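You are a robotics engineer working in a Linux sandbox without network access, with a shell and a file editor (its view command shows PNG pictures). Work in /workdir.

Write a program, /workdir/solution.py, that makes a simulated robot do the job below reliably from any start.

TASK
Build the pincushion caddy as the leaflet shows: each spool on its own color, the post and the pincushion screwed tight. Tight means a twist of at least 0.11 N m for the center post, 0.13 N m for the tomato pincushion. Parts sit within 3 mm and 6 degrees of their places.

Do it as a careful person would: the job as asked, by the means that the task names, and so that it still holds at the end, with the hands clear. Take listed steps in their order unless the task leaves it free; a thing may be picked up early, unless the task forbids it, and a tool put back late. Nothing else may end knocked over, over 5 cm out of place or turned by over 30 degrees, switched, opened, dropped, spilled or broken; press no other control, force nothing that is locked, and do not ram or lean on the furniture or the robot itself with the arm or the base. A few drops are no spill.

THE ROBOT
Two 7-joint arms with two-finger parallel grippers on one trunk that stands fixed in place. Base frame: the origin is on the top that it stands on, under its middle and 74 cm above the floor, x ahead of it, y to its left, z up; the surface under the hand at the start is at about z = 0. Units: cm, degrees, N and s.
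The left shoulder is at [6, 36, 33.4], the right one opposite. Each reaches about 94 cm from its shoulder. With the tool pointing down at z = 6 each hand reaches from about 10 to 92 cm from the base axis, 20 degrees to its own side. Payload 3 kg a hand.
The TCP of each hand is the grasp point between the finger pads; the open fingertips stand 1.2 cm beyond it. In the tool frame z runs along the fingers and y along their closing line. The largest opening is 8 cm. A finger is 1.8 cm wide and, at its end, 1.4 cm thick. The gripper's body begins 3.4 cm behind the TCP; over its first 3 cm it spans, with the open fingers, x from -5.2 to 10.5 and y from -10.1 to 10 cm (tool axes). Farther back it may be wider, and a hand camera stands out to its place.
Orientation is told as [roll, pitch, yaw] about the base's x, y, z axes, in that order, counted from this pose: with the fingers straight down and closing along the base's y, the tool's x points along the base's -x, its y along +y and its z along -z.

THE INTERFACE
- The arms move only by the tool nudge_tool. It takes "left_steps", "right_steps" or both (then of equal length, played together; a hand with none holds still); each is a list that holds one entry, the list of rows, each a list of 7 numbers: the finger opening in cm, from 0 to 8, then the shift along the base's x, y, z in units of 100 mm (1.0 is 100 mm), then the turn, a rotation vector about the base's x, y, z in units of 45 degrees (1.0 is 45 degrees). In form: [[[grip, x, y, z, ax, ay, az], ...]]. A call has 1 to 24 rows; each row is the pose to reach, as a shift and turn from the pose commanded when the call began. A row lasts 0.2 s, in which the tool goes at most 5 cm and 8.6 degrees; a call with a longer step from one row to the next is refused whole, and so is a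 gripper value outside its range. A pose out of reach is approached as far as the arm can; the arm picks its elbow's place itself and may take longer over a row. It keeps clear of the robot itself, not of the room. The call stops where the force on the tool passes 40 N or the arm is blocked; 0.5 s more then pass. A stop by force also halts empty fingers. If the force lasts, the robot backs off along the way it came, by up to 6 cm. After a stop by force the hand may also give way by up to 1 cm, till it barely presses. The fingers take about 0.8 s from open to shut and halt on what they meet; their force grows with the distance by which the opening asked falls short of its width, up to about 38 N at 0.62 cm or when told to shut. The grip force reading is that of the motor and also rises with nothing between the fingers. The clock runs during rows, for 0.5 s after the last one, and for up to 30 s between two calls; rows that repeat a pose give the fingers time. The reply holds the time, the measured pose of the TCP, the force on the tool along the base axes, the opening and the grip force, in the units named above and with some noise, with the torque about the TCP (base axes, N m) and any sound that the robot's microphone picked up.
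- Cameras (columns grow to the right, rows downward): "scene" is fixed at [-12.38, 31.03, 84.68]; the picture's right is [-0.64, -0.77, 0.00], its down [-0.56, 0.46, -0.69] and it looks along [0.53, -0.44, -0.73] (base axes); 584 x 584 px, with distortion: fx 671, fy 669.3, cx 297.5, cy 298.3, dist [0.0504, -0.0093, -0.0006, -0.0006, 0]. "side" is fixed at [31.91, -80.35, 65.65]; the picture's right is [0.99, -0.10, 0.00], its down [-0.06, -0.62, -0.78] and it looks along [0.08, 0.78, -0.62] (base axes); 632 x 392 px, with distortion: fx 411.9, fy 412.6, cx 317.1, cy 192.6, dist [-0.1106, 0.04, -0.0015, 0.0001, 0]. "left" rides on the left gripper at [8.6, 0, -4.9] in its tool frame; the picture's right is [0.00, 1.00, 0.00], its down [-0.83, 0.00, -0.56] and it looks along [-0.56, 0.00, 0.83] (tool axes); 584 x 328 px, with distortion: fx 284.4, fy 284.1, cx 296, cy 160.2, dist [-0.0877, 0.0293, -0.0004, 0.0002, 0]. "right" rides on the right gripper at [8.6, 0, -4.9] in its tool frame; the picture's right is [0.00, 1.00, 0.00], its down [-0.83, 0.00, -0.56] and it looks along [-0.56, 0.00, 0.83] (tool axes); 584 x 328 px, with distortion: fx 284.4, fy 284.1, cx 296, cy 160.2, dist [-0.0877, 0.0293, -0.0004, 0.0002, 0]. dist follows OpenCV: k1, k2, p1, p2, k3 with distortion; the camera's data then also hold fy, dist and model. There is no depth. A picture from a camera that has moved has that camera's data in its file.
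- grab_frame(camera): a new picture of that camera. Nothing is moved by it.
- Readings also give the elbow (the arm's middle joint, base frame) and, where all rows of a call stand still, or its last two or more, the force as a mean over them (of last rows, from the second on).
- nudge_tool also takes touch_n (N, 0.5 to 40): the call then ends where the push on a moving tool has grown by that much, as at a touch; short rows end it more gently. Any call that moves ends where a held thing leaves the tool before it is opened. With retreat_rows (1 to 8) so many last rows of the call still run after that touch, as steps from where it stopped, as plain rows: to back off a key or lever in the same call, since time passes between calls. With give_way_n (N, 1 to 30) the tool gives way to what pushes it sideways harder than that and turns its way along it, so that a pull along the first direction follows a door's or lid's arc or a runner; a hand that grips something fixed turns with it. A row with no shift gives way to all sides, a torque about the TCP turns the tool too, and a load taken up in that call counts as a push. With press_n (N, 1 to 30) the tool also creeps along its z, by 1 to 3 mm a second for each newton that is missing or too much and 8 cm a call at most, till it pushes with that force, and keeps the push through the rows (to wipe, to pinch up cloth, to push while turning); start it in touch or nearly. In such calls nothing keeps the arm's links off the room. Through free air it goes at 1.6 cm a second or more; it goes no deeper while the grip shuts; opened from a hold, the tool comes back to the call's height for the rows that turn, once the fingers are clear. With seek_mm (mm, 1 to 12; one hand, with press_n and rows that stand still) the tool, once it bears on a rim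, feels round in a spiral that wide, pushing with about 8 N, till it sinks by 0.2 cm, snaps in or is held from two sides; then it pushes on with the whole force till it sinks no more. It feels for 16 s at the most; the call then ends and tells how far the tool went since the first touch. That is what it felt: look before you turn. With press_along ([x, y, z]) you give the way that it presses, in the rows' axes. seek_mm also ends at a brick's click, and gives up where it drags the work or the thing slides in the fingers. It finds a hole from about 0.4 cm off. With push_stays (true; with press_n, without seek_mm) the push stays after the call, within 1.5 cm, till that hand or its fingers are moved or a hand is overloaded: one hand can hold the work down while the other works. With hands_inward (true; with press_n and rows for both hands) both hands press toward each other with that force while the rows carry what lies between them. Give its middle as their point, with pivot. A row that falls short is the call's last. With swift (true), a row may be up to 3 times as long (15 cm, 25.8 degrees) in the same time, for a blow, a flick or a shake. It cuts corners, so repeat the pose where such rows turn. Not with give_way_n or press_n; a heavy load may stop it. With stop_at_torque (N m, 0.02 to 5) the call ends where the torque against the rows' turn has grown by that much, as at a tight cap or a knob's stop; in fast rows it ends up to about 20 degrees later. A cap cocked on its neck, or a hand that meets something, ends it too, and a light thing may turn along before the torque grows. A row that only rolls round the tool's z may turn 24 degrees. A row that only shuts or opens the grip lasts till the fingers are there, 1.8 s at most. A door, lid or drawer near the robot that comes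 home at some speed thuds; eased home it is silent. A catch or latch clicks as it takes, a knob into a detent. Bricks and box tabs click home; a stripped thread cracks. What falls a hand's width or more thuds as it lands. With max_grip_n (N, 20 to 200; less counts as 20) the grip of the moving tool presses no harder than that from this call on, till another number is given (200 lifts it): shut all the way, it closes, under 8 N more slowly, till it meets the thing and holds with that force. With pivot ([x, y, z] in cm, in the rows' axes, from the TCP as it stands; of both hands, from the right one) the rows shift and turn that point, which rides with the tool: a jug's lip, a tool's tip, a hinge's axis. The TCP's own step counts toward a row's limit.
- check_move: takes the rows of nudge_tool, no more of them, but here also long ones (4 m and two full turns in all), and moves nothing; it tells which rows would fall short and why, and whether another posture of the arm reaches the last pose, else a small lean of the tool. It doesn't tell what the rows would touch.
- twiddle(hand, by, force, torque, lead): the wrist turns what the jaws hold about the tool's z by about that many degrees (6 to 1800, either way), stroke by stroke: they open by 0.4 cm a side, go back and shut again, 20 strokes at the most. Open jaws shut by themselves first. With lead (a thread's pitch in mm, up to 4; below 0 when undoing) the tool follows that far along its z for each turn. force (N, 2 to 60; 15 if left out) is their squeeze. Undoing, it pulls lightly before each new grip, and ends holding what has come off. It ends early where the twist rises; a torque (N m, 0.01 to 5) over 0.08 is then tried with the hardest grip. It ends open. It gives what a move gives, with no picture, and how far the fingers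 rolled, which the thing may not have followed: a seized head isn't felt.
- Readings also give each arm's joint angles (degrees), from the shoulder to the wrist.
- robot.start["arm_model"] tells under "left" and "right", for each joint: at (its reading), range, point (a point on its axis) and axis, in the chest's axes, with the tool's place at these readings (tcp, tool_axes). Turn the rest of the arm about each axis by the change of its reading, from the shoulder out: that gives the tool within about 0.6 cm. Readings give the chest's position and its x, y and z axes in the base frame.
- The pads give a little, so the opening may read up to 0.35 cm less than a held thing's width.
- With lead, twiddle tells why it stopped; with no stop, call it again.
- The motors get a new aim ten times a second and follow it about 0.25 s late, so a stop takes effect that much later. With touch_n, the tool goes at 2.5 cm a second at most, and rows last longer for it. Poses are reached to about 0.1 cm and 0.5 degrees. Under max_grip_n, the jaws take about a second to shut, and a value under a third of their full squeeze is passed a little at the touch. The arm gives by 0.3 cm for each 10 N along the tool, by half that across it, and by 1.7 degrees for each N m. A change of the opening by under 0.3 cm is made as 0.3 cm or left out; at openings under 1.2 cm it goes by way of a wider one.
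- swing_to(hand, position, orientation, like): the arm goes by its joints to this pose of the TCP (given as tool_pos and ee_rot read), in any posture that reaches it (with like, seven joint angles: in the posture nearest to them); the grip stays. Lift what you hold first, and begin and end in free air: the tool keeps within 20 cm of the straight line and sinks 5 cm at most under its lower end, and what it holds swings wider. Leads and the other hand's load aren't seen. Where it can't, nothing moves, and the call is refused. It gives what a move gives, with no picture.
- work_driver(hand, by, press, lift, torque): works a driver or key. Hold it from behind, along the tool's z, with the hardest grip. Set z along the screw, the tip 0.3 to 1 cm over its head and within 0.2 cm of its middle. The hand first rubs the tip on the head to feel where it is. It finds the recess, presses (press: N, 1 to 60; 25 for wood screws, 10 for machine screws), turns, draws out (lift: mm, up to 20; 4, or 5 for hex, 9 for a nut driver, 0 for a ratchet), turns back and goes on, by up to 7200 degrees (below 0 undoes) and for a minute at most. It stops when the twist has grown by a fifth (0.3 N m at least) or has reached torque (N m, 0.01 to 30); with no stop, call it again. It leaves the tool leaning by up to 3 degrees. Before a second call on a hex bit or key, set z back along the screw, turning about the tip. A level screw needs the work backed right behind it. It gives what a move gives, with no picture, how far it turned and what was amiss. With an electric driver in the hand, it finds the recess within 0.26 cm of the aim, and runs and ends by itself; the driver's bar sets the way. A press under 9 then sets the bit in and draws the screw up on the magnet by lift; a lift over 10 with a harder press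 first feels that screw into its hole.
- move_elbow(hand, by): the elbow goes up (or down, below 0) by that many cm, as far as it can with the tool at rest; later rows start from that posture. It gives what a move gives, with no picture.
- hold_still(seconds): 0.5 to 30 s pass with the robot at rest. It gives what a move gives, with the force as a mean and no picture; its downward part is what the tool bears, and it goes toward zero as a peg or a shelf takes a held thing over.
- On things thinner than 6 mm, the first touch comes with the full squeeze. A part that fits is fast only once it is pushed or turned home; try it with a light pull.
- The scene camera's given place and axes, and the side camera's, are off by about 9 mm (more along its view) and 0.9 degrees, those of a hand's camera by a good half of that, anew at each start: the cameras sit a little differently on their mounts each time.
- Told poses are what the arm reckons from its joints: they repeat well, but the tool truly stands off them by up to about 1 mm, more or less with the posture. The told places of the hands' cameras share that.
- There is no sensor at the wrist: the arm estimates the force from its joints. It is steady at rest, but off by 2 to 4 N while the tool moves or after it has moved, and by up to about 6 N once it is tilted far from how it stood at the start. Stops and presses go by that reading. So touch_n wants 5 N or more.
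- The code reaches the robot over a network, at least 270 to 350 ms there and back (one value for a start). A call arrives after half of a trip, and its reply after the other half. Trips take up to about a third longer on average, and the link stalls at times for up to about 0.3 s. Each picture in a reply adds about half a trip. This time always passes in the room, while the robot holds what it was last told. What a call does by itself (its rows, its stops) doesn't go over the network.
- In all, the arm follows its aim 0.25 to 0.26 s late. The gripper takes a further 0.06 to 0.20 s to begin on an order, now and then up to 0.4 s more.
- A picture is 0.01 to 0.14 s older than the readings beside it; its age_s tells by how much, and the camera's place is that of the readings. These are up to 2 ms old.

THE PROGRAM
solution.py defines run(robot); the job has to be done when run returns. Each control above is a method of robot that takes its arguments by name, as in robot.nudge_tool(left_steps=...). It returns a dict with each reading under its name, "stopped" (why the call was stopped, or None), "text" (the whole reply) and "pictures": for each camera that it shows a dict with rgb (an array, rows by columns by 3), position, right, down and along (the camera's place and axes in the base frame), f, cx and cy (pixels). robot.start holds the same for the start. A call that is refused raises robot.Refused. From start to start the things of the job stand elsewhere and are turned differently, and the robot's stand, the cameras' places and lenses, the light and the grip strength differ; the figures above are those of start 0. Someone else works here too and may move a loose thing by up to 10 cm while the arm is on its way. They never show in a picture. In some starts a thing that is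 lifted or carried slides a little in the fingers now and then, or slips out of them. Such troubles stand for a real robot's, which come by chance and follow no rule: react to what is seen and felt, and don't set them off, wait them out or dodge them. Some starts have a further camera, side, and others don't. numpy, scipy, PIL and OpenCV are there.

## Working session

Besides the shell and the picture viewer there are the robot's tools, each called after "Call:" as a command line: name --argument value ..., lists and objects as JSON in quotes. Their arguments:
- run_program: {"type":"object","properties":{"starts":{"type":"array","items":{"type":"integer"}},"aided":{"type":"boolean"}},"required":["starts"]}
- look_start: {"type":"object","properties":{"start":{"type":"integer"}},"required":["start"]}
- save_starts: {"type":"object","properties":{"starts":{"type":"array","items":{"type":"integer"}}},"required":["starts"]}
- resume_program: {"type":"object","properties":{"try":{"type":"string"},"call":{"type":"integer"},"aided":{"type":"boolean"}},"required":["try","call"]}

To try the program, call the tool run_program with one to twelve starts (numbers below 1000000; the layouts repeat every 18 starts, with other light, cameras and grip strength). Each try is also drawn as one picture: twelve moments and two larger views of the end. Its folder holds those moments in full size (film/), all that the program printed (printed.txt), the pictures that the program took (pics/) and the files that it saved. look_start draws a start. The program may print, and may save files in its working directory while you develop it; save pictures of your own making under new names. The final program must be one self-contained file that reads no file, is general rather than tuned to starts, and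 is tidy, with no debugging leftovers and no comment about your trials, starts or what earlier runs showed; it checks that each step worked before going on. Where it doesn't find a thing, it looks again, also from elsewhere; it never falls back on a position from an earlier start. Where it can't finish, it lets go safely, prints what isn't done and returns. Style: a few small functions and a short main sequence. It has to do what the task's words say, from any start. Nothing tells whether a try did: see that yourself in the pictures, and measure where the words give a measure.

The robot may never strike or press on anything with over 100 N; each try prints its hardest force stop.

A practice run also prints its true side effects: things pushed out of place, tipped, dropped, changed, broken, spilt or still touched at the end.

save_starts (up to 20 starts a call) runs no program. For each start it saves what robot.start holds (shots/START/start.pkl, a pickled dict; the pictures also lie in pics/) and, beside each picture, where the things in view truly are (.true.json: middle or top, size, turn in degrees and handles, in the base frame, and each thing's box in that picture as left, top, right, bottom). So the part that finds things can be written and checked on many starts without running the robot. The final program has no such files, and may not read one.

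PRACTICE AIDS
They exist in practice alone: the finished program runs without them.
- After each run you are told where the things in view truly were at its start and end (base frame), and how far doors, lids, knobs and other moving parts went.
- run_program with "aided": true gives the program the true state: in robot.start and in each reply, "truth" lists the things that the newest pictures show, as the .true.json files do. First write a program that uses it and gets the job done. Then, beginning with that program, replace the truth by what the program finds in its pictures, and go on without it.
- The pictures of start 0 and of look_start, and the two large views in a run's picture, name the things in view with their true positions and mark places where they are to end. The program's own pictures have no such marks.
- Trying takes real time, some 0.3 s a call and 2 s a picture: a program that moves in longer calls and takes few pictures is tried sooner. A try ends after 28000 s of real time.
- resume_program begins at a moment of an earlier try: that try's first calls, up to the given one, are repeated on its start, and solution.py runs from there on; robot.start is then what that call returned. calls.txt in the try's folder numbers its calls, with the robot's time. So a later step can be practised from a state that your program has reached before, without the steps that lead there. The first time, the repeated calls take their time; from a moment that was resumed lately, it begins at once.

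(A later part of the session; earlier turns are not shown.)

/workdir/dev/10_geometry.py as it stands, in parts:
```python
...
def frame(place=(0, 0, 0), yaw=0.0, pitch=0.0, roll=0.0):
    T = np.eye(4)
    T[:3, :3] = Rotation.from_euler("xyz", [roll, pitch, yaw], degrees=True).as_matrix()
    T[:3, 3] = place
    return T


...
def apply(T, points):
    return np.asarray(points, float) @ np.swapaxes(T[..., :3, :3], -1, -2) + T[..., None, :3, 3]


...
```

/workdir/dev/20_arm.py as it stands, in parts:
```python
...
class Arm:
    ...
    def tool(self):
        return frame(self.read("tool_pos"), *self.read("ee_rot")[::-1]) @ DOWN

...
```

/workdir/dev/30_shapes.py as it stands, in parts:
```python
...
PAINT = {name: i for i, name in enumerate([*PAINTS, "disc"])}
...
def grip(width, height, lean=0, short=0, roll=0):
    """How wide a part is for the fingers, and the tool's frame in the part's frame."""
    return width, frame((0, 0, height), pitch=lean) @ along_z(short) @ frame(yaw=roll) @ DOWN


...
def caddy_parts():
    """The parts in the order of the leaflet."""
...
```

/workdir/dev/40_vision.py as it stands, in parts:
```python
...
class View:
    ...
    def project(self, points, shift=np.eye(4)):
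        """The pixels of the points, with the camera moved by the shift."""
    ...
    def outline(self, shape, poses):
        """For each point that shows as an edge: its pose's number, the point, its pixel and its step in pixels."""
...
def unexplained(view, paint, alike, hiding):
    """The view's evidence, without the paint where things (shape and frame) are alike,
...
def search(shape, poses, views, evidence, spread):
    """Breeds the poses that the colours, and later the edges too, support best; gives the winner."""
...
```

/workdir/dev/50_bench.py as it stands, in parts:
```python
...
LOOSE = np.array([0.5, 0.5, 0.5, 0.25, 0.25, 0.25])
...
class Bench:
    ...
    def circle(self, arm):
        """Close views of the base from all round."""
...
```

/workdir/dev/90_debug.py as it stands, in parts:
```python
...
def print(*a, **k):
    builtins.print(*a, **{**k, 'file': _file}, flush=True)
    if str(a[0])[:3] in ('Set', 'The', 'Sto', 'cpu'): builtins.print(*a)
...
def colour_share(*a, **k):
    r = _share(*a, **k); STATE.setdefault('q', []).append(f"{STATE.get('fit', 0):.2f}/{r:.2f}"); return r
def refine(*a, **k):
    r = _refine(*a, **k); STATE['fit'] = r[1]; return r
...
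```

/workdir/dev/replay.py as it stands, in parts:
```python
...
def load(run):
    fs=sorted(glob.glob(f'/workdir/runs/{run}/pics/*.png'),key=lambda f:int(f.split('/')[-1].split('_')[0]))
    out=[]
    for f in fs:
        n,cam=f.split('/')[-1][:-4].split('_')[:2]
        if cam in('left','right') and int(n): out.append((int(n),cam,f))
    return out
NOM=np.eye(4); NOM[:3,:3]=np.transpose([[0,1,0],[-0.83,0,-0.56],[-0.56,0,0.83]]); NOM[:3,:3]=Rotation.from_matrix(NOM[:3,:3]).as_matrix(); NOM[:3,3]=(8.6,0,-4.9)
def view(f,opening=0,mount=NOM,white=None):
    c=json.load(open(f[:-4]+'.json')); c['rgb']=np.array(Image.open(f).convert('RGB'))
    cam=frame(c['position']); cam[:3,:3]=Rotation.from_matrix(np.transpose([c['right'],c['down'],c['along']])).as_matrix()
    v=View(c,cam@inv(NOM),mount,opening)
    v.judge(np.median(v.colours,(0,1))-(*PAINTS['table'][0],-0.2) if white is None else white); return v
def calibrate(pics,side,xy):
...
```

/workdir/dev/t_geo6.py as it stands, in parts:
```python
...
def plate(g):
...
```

```bash
cd /workdir && export OMP_NUM_THREADS=1 OPENBLAS_NUM_THREADS=1; python3 dev/ends.py 039_start131,27,11 039_start134,32,6 039_start135,32,-4 039_start138,32,-4 039_start139,32,1 039_start142,27,1; cat dev/replay.py; ls runs/039_start135
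```

```text
import sys, glob, json, numpy as np
sys.path.insert(0,'/workdir')
from PIL import Image
import importlib, solution as S
from solution import *
np.set_printoptions(suppress=True, precision=2, linewidth=190)
def load(run):
    fs=sorted(glob.glob(f'/workdir/runs/{run}/pics/*.png'),key=lambda f:int(f.split('/')[-1].split('_')[0]))
    out=[]
    for f in fs:
        n,cam=f.split('/')[-1][:-4].split('_')[:2]
        if cam in('left','right') and int(n): out.append((int(n),cam,f))
    return out
NOM=np.eye(4); NOM[:3,:3]=np.transpose([[0,1,0],[-0.83,0,-0.56],[-0.56,0,0.83]]); NOM[:3,:3]=Rotation.from_matrix(NOM[:3,:3]).as_matrix(); NOM[:3,3]=(8.6,0,-4.9)
def view(f,opening=0,mount=NOM,white=None):
    c=json.load(open(f[:-4]+'.json')); c['rgb']=np.array(Image.open(f).convert('RGB'))
    cam=frame(c['position']); cam[:3,:3]=Rotation.from_matrix(np.transpose([c['right'],c['down'],c['along']])).as_matrix()
    v=View(c,cam@inv(NOM),mount,opening)
    v.judge(np.median(v.colours,(0,1))-(*PAINTS['table'][0],-0.2) if white is None else white); return v
def calibrate(pics,side,xy):
    p=[f for n,c,f in pics if c==side][:9]
    vs=[view(f) for f in p]; far,near=vs[:5],vs[5:]
    base=frame((*xy,1.7))
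    for views,reaches in((far,(12,8,4)),(far+near,(16,12,8,5,3,2,1.5))):
        for v in views: v.mount=far[0].mount
        base,fit=refine(BASE,base,views,FLAT,(),(0.1,)*3+(0.003,)*3,reaches)
    cream=apply(base,[frame((0,0,0),yaw)[:3,0]*r for yaw in(0,90,180,270) for r in(2,3,4,5)])
    white=np.median(np.vstack([v.sample(v.colours,v.project(cream)) for v in near]),0)
    return base,far[0].mount,white,fit
def seated(base):
    parts=caddy_parts()
    for p in parts:
        if p.paint in THREADS: p.seat=PINS[dict(purple=0,blue=1,pink=2,yellow=3)[p.paint]]@along_z(p.seat[2,3])
        p.T=base@p.seat
    return parts
calls.txt
film
film.png
pics
printed.txt
solution.py
```

View /workdir/view/a.png

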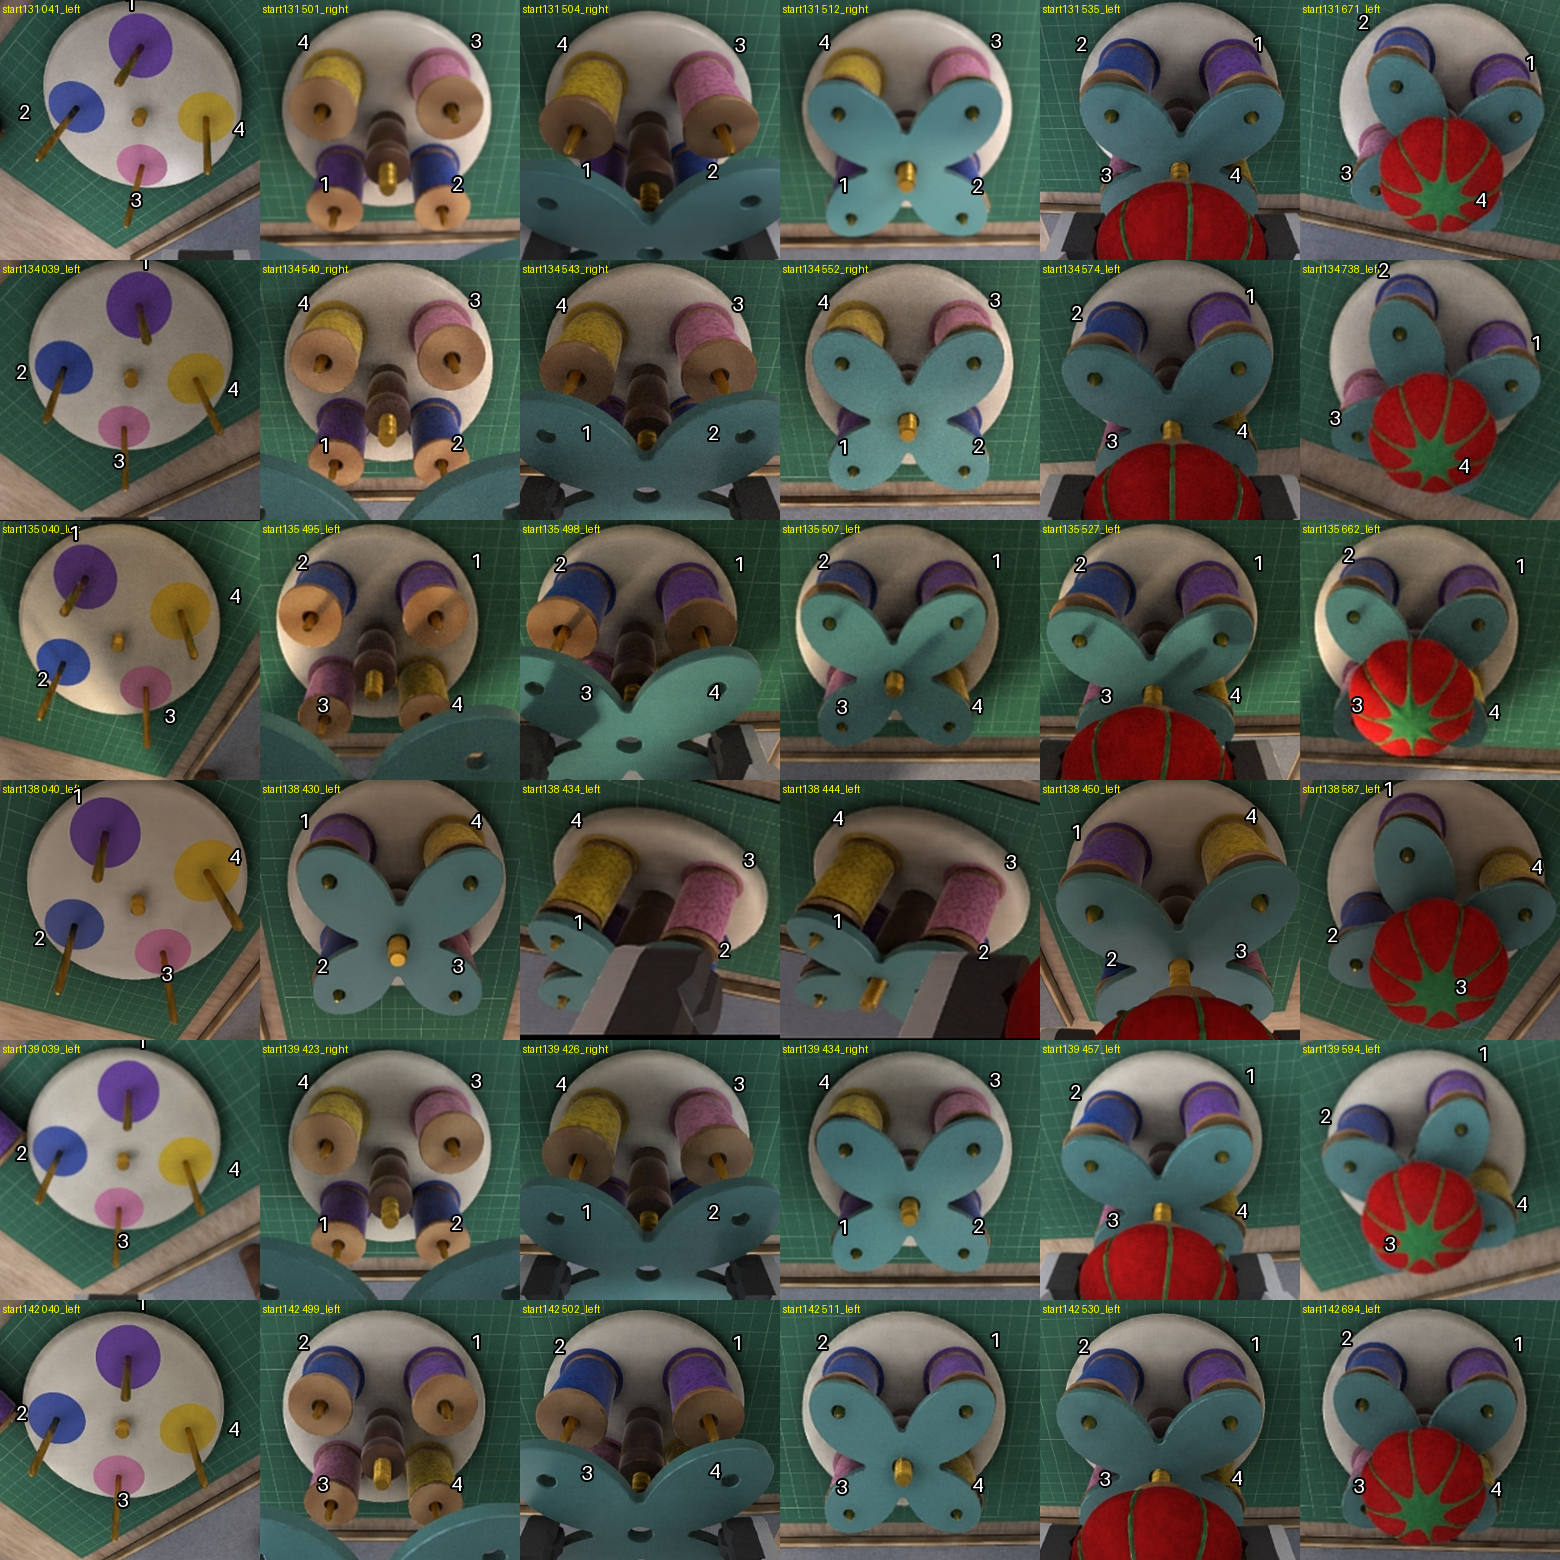

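```bash
cd /workdir && export OMP_NUM_THREADS=1 OPENBLAS_NUM_THREADS=1; cat > dev/t_plate.py <<'EOF'
import sys; sys.path.insert(0,'/workdir/dev')
from replay import *
run='038_start127'; pics=load(run)
base,mount,white,fit=calibrate(pics,'left',(27,-4)); print(fit,white)
parts=caddy_parts(); plate=parts[5]
tiles=[]
for n,h in ((670,0.45),(673,0.45),(712,1.1),(716,1.1),(719,1.1)):
    f=[f for k,c,f in pics if k==n][0]
    v=view(f,6.0,mount,white); b=copy.copy(v); b.usable=v.inside
    holding=inv(grip(6,h)[1]); closing=np.abs(holding[1,:3]); spread=np.r_[0.52-0.5*closing,0.005+0.2*closing]
    ev=[unexplained(b,'teal',[],[])]
    for k in range(3):
        T=v.tool@holding
        if k: T=search(plate.shape,T[None],[b],ev,spread)
        T,ft=refine(plate.shape,T,[b],spread*plate.freedom,())
        print(n,k,'fit %.2f share %.2f'%(ft,colour_share(plate.shape,T,[b],ev)),(inv(v.tool)@T)[:3,3])
    e=np.uint8((v.evidence[PAINT['teal']]+1)*127)
    print('  colour at plate',v.colours[235:245,130:150].mean((0,1))-white, 'mat',v.colours[40:60,160:190].mean((0,1))-white)
    tiles.append(np.hstack([v.rgb,np.dstack([e]*3)]))
Image.fromarray(np.vstack(tiles)).save('view/a.png')
EOF
python3 dev/t_plate.py
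```

```text
0.9482979317606287 [-0.07 -0.02  4.94]
670 0 fit 0.03 share 0.47 [-0.01 -0.    0.41]
670 1 fit 0.22 share 0.94 [0.4  0.01 0.99]
670 2 fit 0.24 share 0.90 [0.43 0.01 0.98]
  colour at plate [-0.31  0.1  -0.36] mat [-0.05  0.11 -0.29]
673 0 fit 0.08 share 0.30 [-0.05  0.    0.41]
673 1 fit 0.27 share 0.92 [0.31 0.03 1.36]
673 2 fit 0.41 share 0.97 [ 0.04 -0.    1.52]
  colour at plate [-0.22  0.1  -0.09] mat [-0.53 -0.11 -0.64]
712 0 fit 0.03 share 0.79 [ 0.06 -0.    1.03]
712 1 fit 0.32 share 0.98 [0.1  0.03 0.47]
712 2 fit 0.16 share 0.98 [ 0.38 -0.02  0.32]
  colour at plate [-0.44  0.1  -0.51] mat [-0.05  0.12 -0.3 ]
716 0 fit 0.03 share 0.97 [0.09 0.   1.04]
716 1 fit 0.17 share 0.97 [0.4  0.06 0.3 ]
716 2 fit 0.32 share 0.97 [ 0.21 -0.04  0.42]
  colour at plate [-0.43  0.1  -0.42] mat [-0.47 -0.08 -0.71]
719 0 fit 0.03 share 0.96 [0.03 0.   1.01]
719 1 fit 0.27 share 0.97 [0.35 0.   0.35]
719 2 fit 0.18 share 0.99 [ 0.11 -0.    0.44]
  colour at plate [-0.43  0.09 -0.3 ] mat [-0.53 -0.08 -0.7 ]
```

View /workdir/view/a.png

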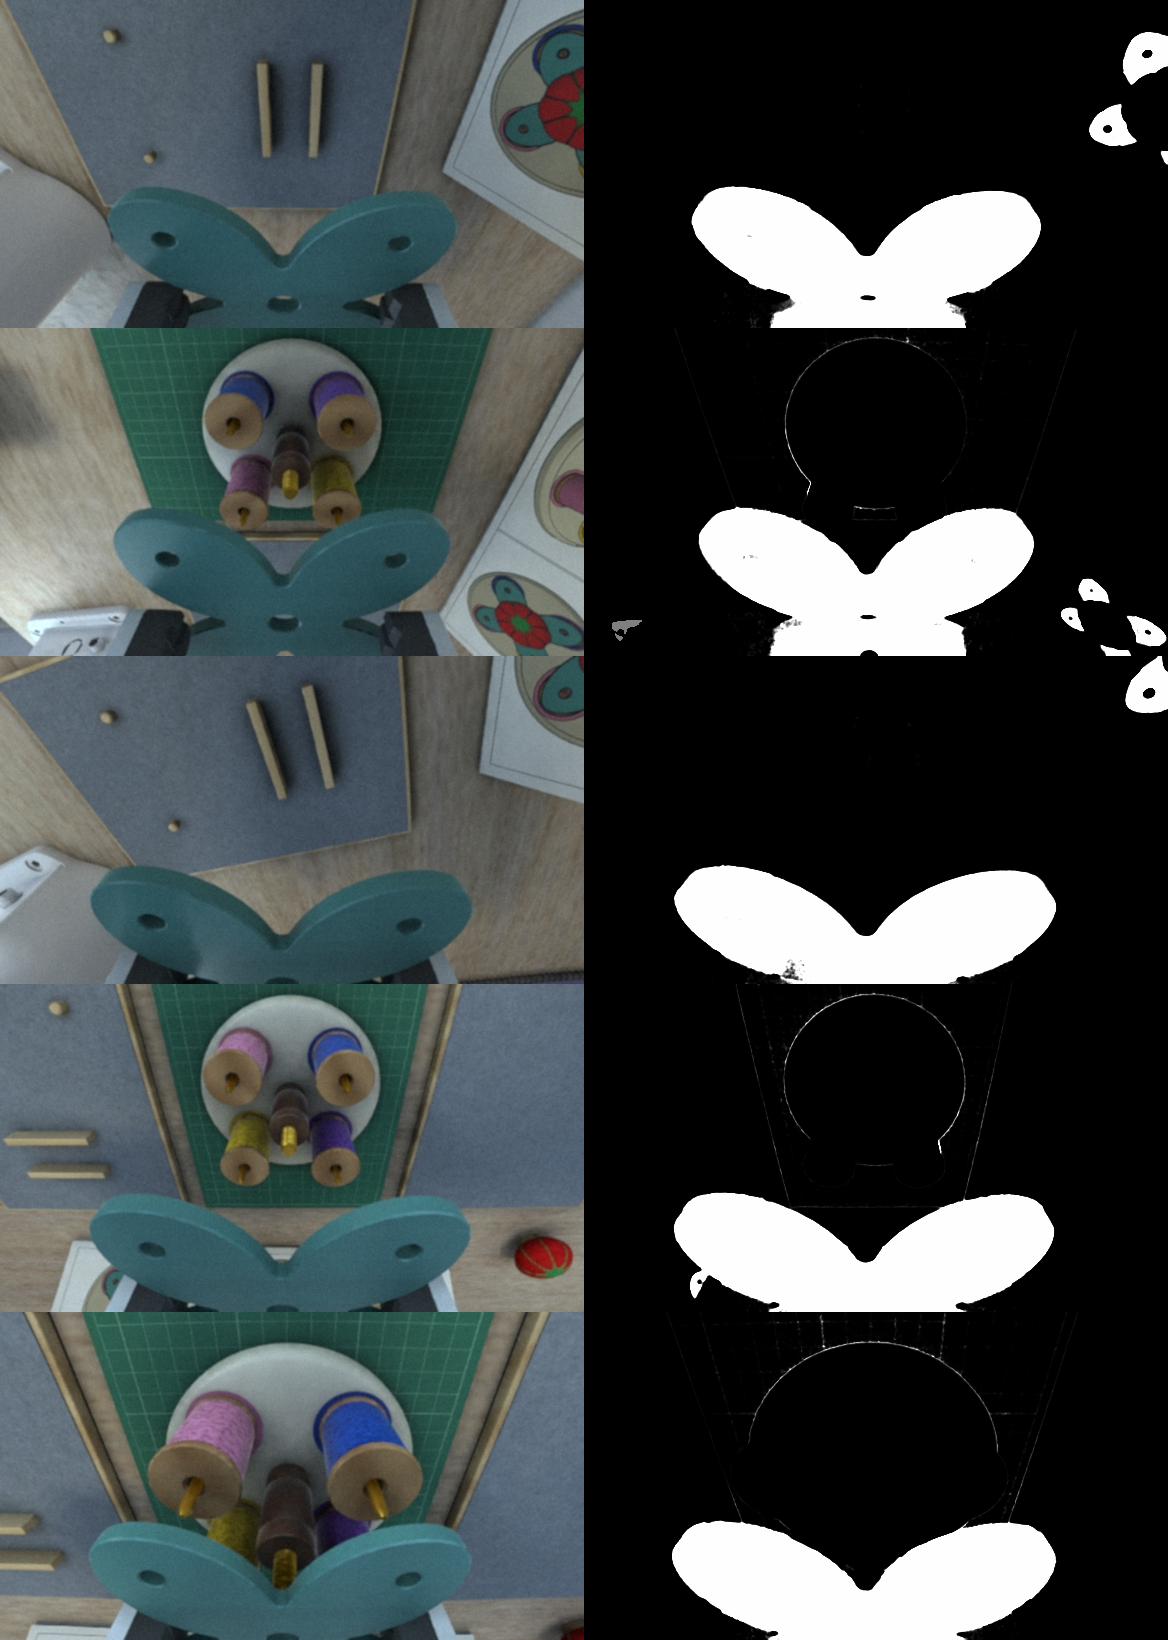

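```bash
cd /workdir && export OMP_NUM_THREADS=1 OPENBLAS_NUM_THREADS=1; cat > dev/t_plate.py <<'EOF'
import sys; sys.path.insert(0,'/workdir/dev')
from replay import *
run='038_start127'; pics=load(run)
base,mount,white,fit=calibrate(pics,'left',(27,-4)); print(fit,white); print(inv(NOM)@mount)
parts=caddy_parts(); plate=parts[5]
tiles=[]
for n,h in ((670,0.45),(673,0.45),(712,.45),(716,.45),(719,.45)):
    f=[f for k,c,f in pics if k==n][0]
    v=view(f,6.0,mount,white); b=copy.copy(v); b.usable=v.inside
    holding=inv(grip(6,h)[1]); closing=np.abs(holding[1,:3]); spread=np.r_[0.52-0.5*closing,0.005+0.2*closing]
    ev=[unexplained(b,'teal',[],[])]
    row=[]
    for sp in (spread,LOOSE):
        best=None
        for k in range(4):
            T=v.tool@holding
            if k: T=search(plate.shape,T[None],[b],ev,sp)
            T,ft=refine(plate.shape,T,[b],sp*plate.freedom,())
            L=inv(v.tool)@T
            print(n,k,'fit %.2f share %.2f'%(ft,colour_share(plate.shape,T,[b],ev)),L[:3,3],Rotation.from_matrix((inv(holding)@L)[:3,:3]).as_rotvec(degrees=True))
            if best is None or ft>best[0]: best=ft,T
        im=cv2.resize(v.rgb,None,fx=1.5,fy=1.5)
        for p in v.outline(plate.shape,best[1][None])[2]: cv2.circle(im,tuple(np.int32(p*1.5)),1,(255,0,0),-1)
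        row.append(im[200:])
    tiles.append(np.hstack(row))
Image.fromarray(np.vstack(tiles)).save('view/a.png')
EOF
python3 dev/t_plate.py
```

```text
0.9482979317606287 [-0.07 -0.02  4.94]
[[ 1.    0.    0.01  0.28]
 [-0.    1.    0.01 -0.56]
 [-0.01 -0.01  1.    1.42]
 [ 0.    0.    0.    1.  ]]
670 0 fit 0.03 share 0.47 [-0.01 -0.    0.41] [-0.01 -0.69  0.01]
670 1 fit 0.22 share 0.94 [0.4  0.01 0.99] [ 0.05 -4.85 -0.89]
670 2 fit 0.24 share 0.90 [0.43 0.01 0.98] [ 0.29 -5.11 -0.39]
670 3 fit 0.25 share 0.98 [ 0.22 -0.    1.1 ] [ 0.83 -3.36 -0.04]
670 0 fit 0.03 share 0.46 [-0.02 -0.02  0.37] [-0.82 -1.26 -0.62]
670 1 fit 0.19 share 0.96 [ 0.24 -0.04  1.07] [-1.22 -4.17 -3.71]
670 2 fit 0.26 share 0.97 [ 0.25 -0.04  1.08] [ 3.05 -2.98  2.78]
670 3 fit 0.15 share 0.90 [0.14 0.02 1.04] [ 2.31 -7.04  5.27]
673 0 fit 0.08 share 0.29 [-0.05  0.    0.41] [-0.03 -0.61  0.02]
673 1 fit 0.24 share 0.86 [0.48 0.   1.23] [-0.09 -6.35 -0.12]
673 2 fit 0.28 share 0.96 [ 0.26 -0.02  1.37] [ 0.11 -4.04 -0.07]
673 3 fit 0.28 share 0.93 [ 0.26 -0.01  1.36] [ 0.05 -4.07 -0.07]
673 0 fit 0.09 share 0.21 [-0.04  0.04  0.37] [-1.41 -1.26 -0.78]
673 1 fit 0.46 share 0.95 [ 0.04 -0.05  1.53] [-0.6  -0.8  -1.51]
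673 2 fit 0.49 share 0.97 [ 0.03 -0.01  1.54] [ 1.02 -0.49  1.42]
673 3 fit 0.45 share 0.99 [ 0.04 -0.05  1.53] [-0.61 -0.82 -1.53]
712 0 fit 0.42 share 0.93 [-0.   -0.    0.49] [ 0.11  0.02 -0.04]
712 1 fit 0.24 share 0.93 [0.29 0.04 0.37] [ 0.75 -2.78  0.65]
712 2 fit 0.24 share 0.96 [0.26 0.02 0.38] [ 0.31 -2.74 -0.46]
712 3 fit 0.26 share 0.92 [0.3  0.   0.36] [ 0.7  -3.21 -0.08]
712 0 fit 0.43 share 0.95 [ 0.02 -0.05  0.47] [-0.04 -0.12 -0.67]
712 1 fit 0.11 share 0.97 [0.15 0.06 0.38] [ 0.38 -6.59  0.88]
712 2 fit 0.33 share 0.99 [ 0.13 -0.11  0.45] [-0.47 -1.62 -3.93]
712 3 fit 0.30 share 0.99 [ 0.14 -0.    0.44] [ 1.1  -1.72  0.62]
716 0 fit 0.54 share 1.00 [-0.02 -0.    0.55] [-0.02 -0.02  0.04]
716 1 fit 0.25 share 0.95 [ 0.42 -0.02  0.31] [-0.21 -4.54 -0.71]
716 2 fit 0.25 share 0.96 [ 0.41 -0.    0.31] [-0.04 -4.45 -0.18]
716 3 fit 0.23 share 0.97 [0.41 0.01 0.32] [ 0.04 -4.34  0.22]
716 0 fit 0.52 share 1.00 [-0.02 -0.03  0.55] [ 0.24  0.03 -0.01]
716 1 fit 0.21 share 0.79 [ 0.68 -0.18  0.22] [ 0.35 -5.28 -2.21]
716 2 fit 0.24 share 0.97 [0.38 0.01 0.33] [ 1.09 -5.09  1.14]
716 3 fit 0.18 share 0.96 [0.29 0.13 0.32] [-0.   -6.93  0.63]
719 0 fit 0.64 share 1.00 [ 0.02 -0.01  0.54] [0.11 0.05 0.11]
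719 1 fit 0.15 share 0.99 [ 0.21 -0.02  0.38] [ 0.09 -7.04  0.03]
719 2 fit 0.28 share 0.93 [0.35 0.   0.35] [ 0.19 -3.61  0.22]
719 3 fit 0.23 share 0.93 [ 0.43 -0.02  0.3 ] [ 0.53 -4.6   0.58]
719 0 fit 0.64 share 1.00 [ 0.02 -0.02  0.54] [0.25 0.07 0.19]
719 1 fit 0.18 share 1.00 [0.2  0.05 0.37] [-0.56 -5.97  0.52]
719 2 fit 0.18 share 0.99 [0.22 0.07 0.36] [-0.22 -5.89  0.85]
719 3 fit 0.18 share 0.94 [0.41 0.05 0.28] [ 0.2  -5.83  1.02]
```

View /workdir/view/a.png

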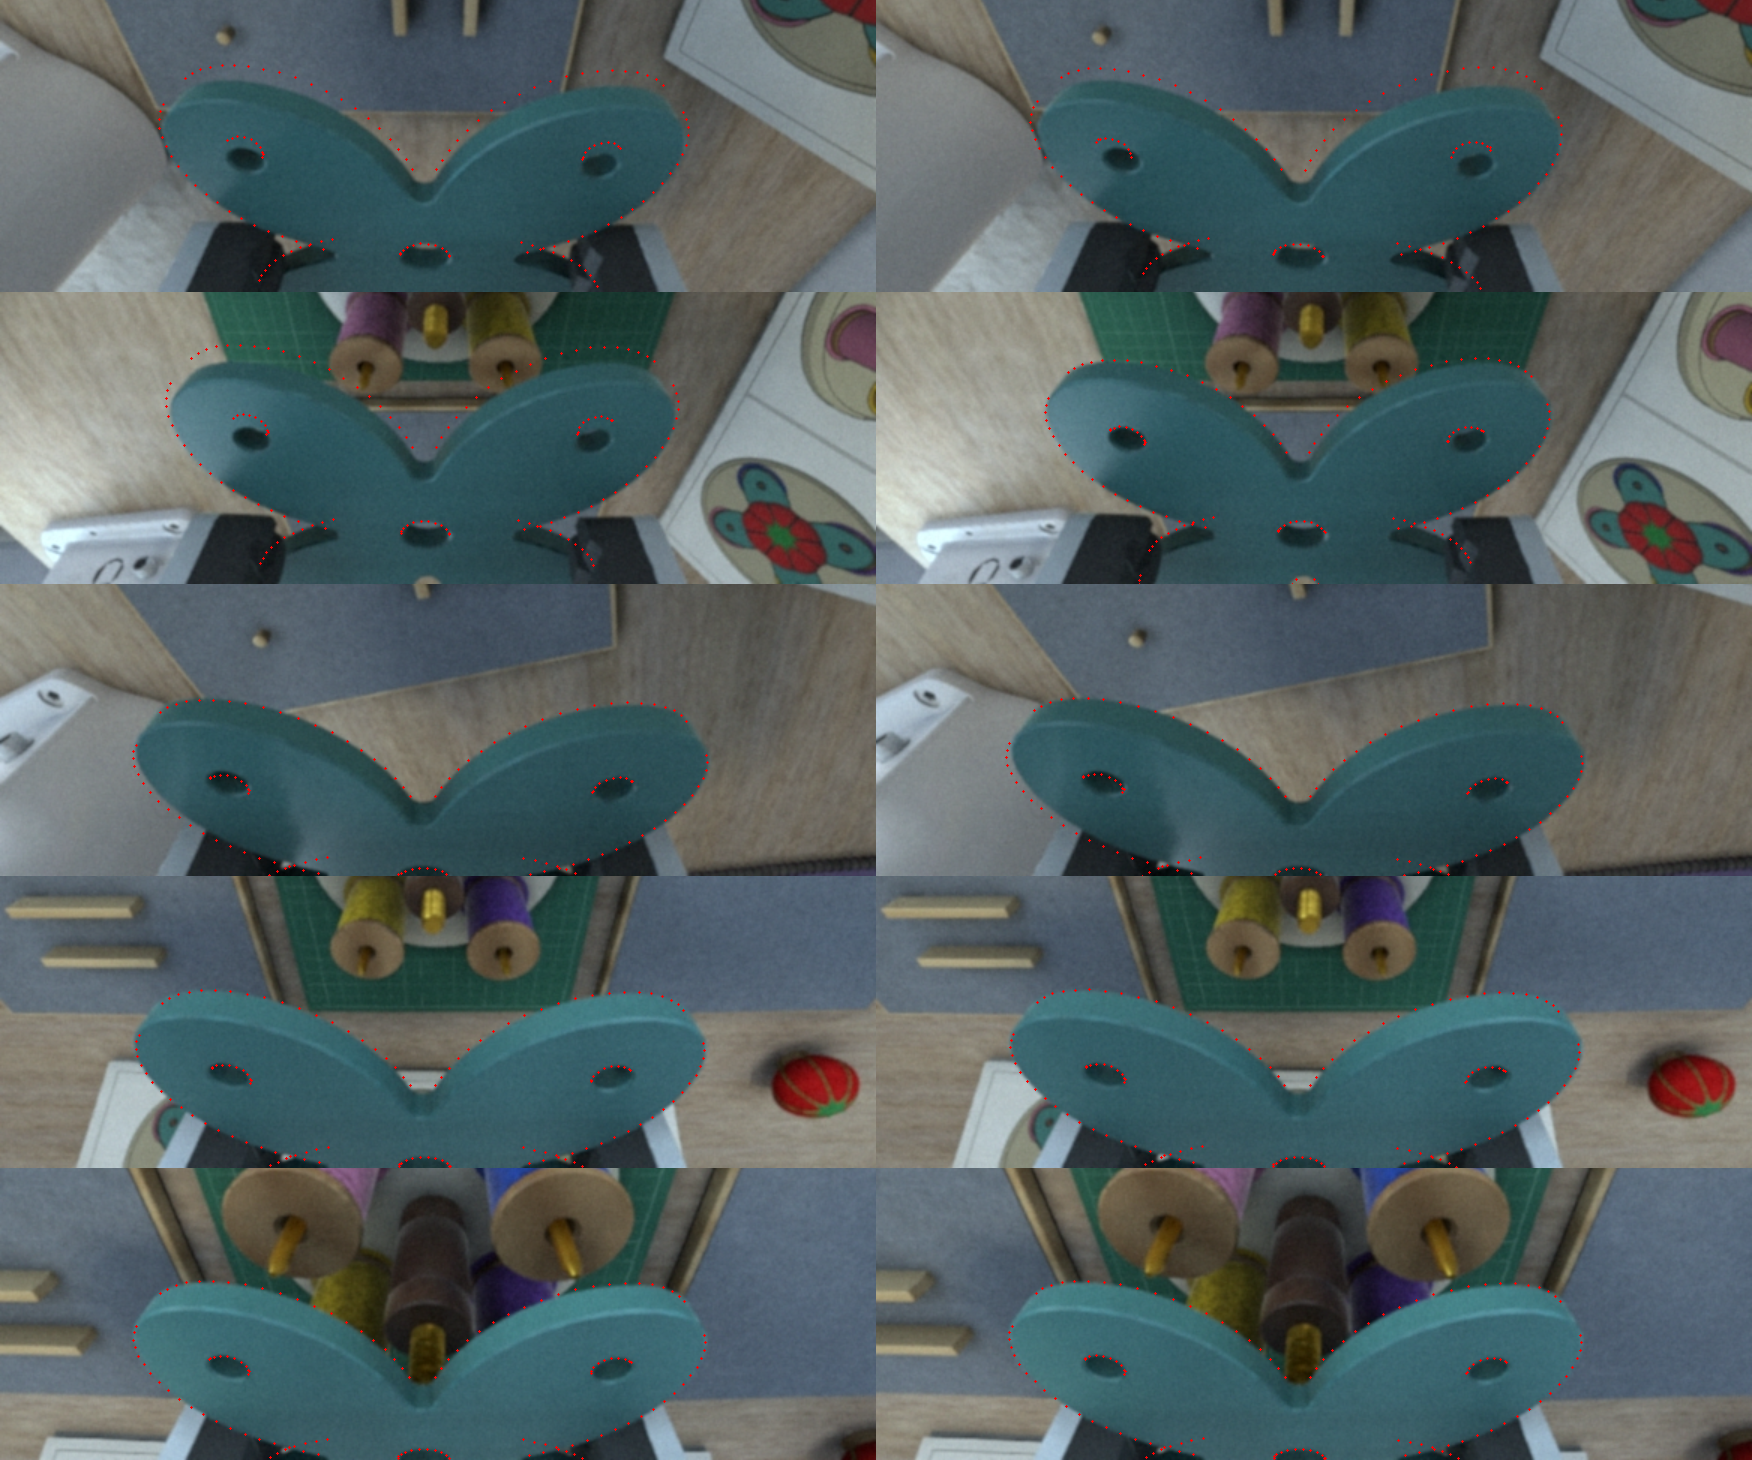

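```bash
cd /workdir && export OMP_NUM_THREADS=1 OPENBLAS_NUM_THREADS=1; cat > dev/t_post.py <<'EOF'
import sys; sys.path.insert(0,'/workdir/dev')
from replay import *
run='038_start127'; pics=load(run)
base,mount,white,fit=calibrate(pics,'left',(27,-4)); print(fit,white)
post=caddy_parts()[0]
F=lambda n,o=0:view([f for k,c,f in pics if k==n][0],o,mount,white)
vs=[F(180),F(186)]
ev=[unexplained(v,'brown',[],[]) for v in vs]
st=np.array([frame((x,y,1.3),yaw,90) for x in np.arange(34,42,1.) for y in np.arange(0,8,1.) for yaw in range(0,360,30)])
T=search(post.shape,st,vs,ev,LOOSE); T,ft=refine(post.shape,T,vs,LOOSE*post.freedom); print(ft,T[:3,3],T[:3,2])
tiles=[]
for n in (192,195,227,231):
    v=F(n,3.3); ev=[unexplained(v,'brown',[],[])]
    row=[]
    for k in range(3):
        U=T if not k else search(post.shape,T[None],[v],ev,LOOSE)
        U,ft=refine(post.shape,U,[v],LOOSE*post.freedom)
        print(n,k,'fit %.2f share %.2f'%(ft,colour_share(post.shape,U,[v],ev)),U[:3,3],U[:3,2])
        if k<2:
            im=cv2.resize(v.rgb,None,fx=3,fy=3)
            for p in v.outline(post.shape,U[None])[2]: cv2.circle(im,tuple(np.int32(p*3+1)),1,(255,0,0),-1)
            c=np.int32(v.project(T[None,:3,3])[0]*3); y0=max(c[1]-200,0)
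            row.append(im[y0:y0+400,c[0]-200:c[0]+200])
    for p in ('brown','dark','brass'):
        e=cv2.resize(np.uint8((v.evidence[PAINT[p]]+1)*127),None,fx=3,fy=3)[y0:y0+400,c[0]-200:c[0]+200]
        if p!='dark': row.append(np.dstack([e]*3))
    q=np.int32(v.project(apply(T,[(0.7,0,1.45),(-0.7,0,1.45),(0,0.7,1.45),(0,-.7,1.45)])))
    print('  colours',[v.colours[y,x]-white for x,y in q],[v.rgb[y,x] for x,y in q])
    tiles.append(np.hstack(row))
Image.fromarray(np.vstack(tiles)).save('view/a.png')
EOF
python3 dev/t_post.py
```

```text
0.9482979317606287 [-0.07 -0.02  4.94]
0.4631330897586155 [37.52  2.49  1.48] [ 0.37 -0.93 -0.02]
192 0 fit 0.67 share 0.55 [37.51  2.51  1.48] [ 0.38 -0.92  0.02]
192 1 fit 0.69 share 0.49 [37.51  2.52  1.47] [ 0.38 -0.92  0.02]
192 2 fit 0.62 share 0.59 [37.41  2.8   1.2 ] [ 0.38 -0.92 -0.01]
  colours [array([ 0.17, -0.82, -0.77], dtype=float32), array([ 0.21, -0.15, -1.65], dtype=float32), array([ 0.12, -0.14, -2.01], dtype=float32), array([ 0.11, -0.18, -1.61], dtype=float32)] [array([80, 73, 24], dtype=uint8), array([19, 15, 12], dtype=uint8), array([7, 7, 4], dtype=uint8), array([19, 18, 13], dtype=uint8)]
195 0 fit 0.44 share 0.16 [37.48  2.65  1.36] [ 0.37 -0.93  0.  ]
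195 1 fit 0.57 share -0.07 [37.82  1.91  1.26] [ 0.35 -0.93  0.13]
195 2 fit 0.45 share -0.06 [37.55  2.45  1.35] [ 0.38 -0.93  0.03]
  colours [array([ 0.15, -0.81, -0.97], dtype=float32), array([ 0.11, -0.13, -1.62], dtype=float32), array([ 0.06, -0.14, -1.78], dtype=float32), array([ 0.1 , -0.14, -1.59], dtype=float32)] [array([63, 57, 18], dtype=uint8), array([18, 18, 13], dtype=uint8), array([11, 12,  8], dtype=uint8), array([18, 19, 14], dtype=uint8)]
227 0 fit 0.60 share 0.49 [37.53  2.49  1.47] [ 0.38 -0.92  0.02]
227 1 fit 0.62 share 0.57 [37.48  2.63  1.34] [ 0.38 -0.92  0.01]
227 2 fit 0.59 share 0.55 [37.55  2.43  1.53] [ 0.38 -0.92  0.02]
  colours [array([ 0.19, -0.81, -0.62], dtype=float32), array([ 0.26, -0.14, -1.58], dtype=float32), array([ 0.1 , -0.2 , -1.77], dtype=float32), array([ 0.16, -0.18, -1.58], dtype=float32)] [array([97, 85, 29], dtype=uint8), array([21, 15, 12], dtype=uint8), array([15, 14,  9], dtype=uint8), array([20, 17, 12], dtype=uint8)]
231 0 fit 0.43 share 0.13 [37.53  2.55  1.39] [ 0.38 -0.93  0.  ]
231 1 fit 0.43 share 0.08 [37.67  2.08  1.38] [ 0.38 -0.92  0.07]
231 2 fit 0.41 share -0.06 [37.6  2.2  1.3] [ 0.39 -0.92  0.08]
  colours [array([ 0.23, -0.87, -0.91], dtype=float32), array([ 0.19, -0.07, -1.53], dtype=float32), array([ 0.06, -0.1 , -1.76], dtype=float32), array([ 0.13, -0.14, -1.58], dtype=float32)] [array([73, 60, 17], dtype=uint8), array([23, 18, 16], dtype=uint8), array([12, 13, 10], dtype=uint8), array([20, 19, 14], dtype=uint8)]
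```

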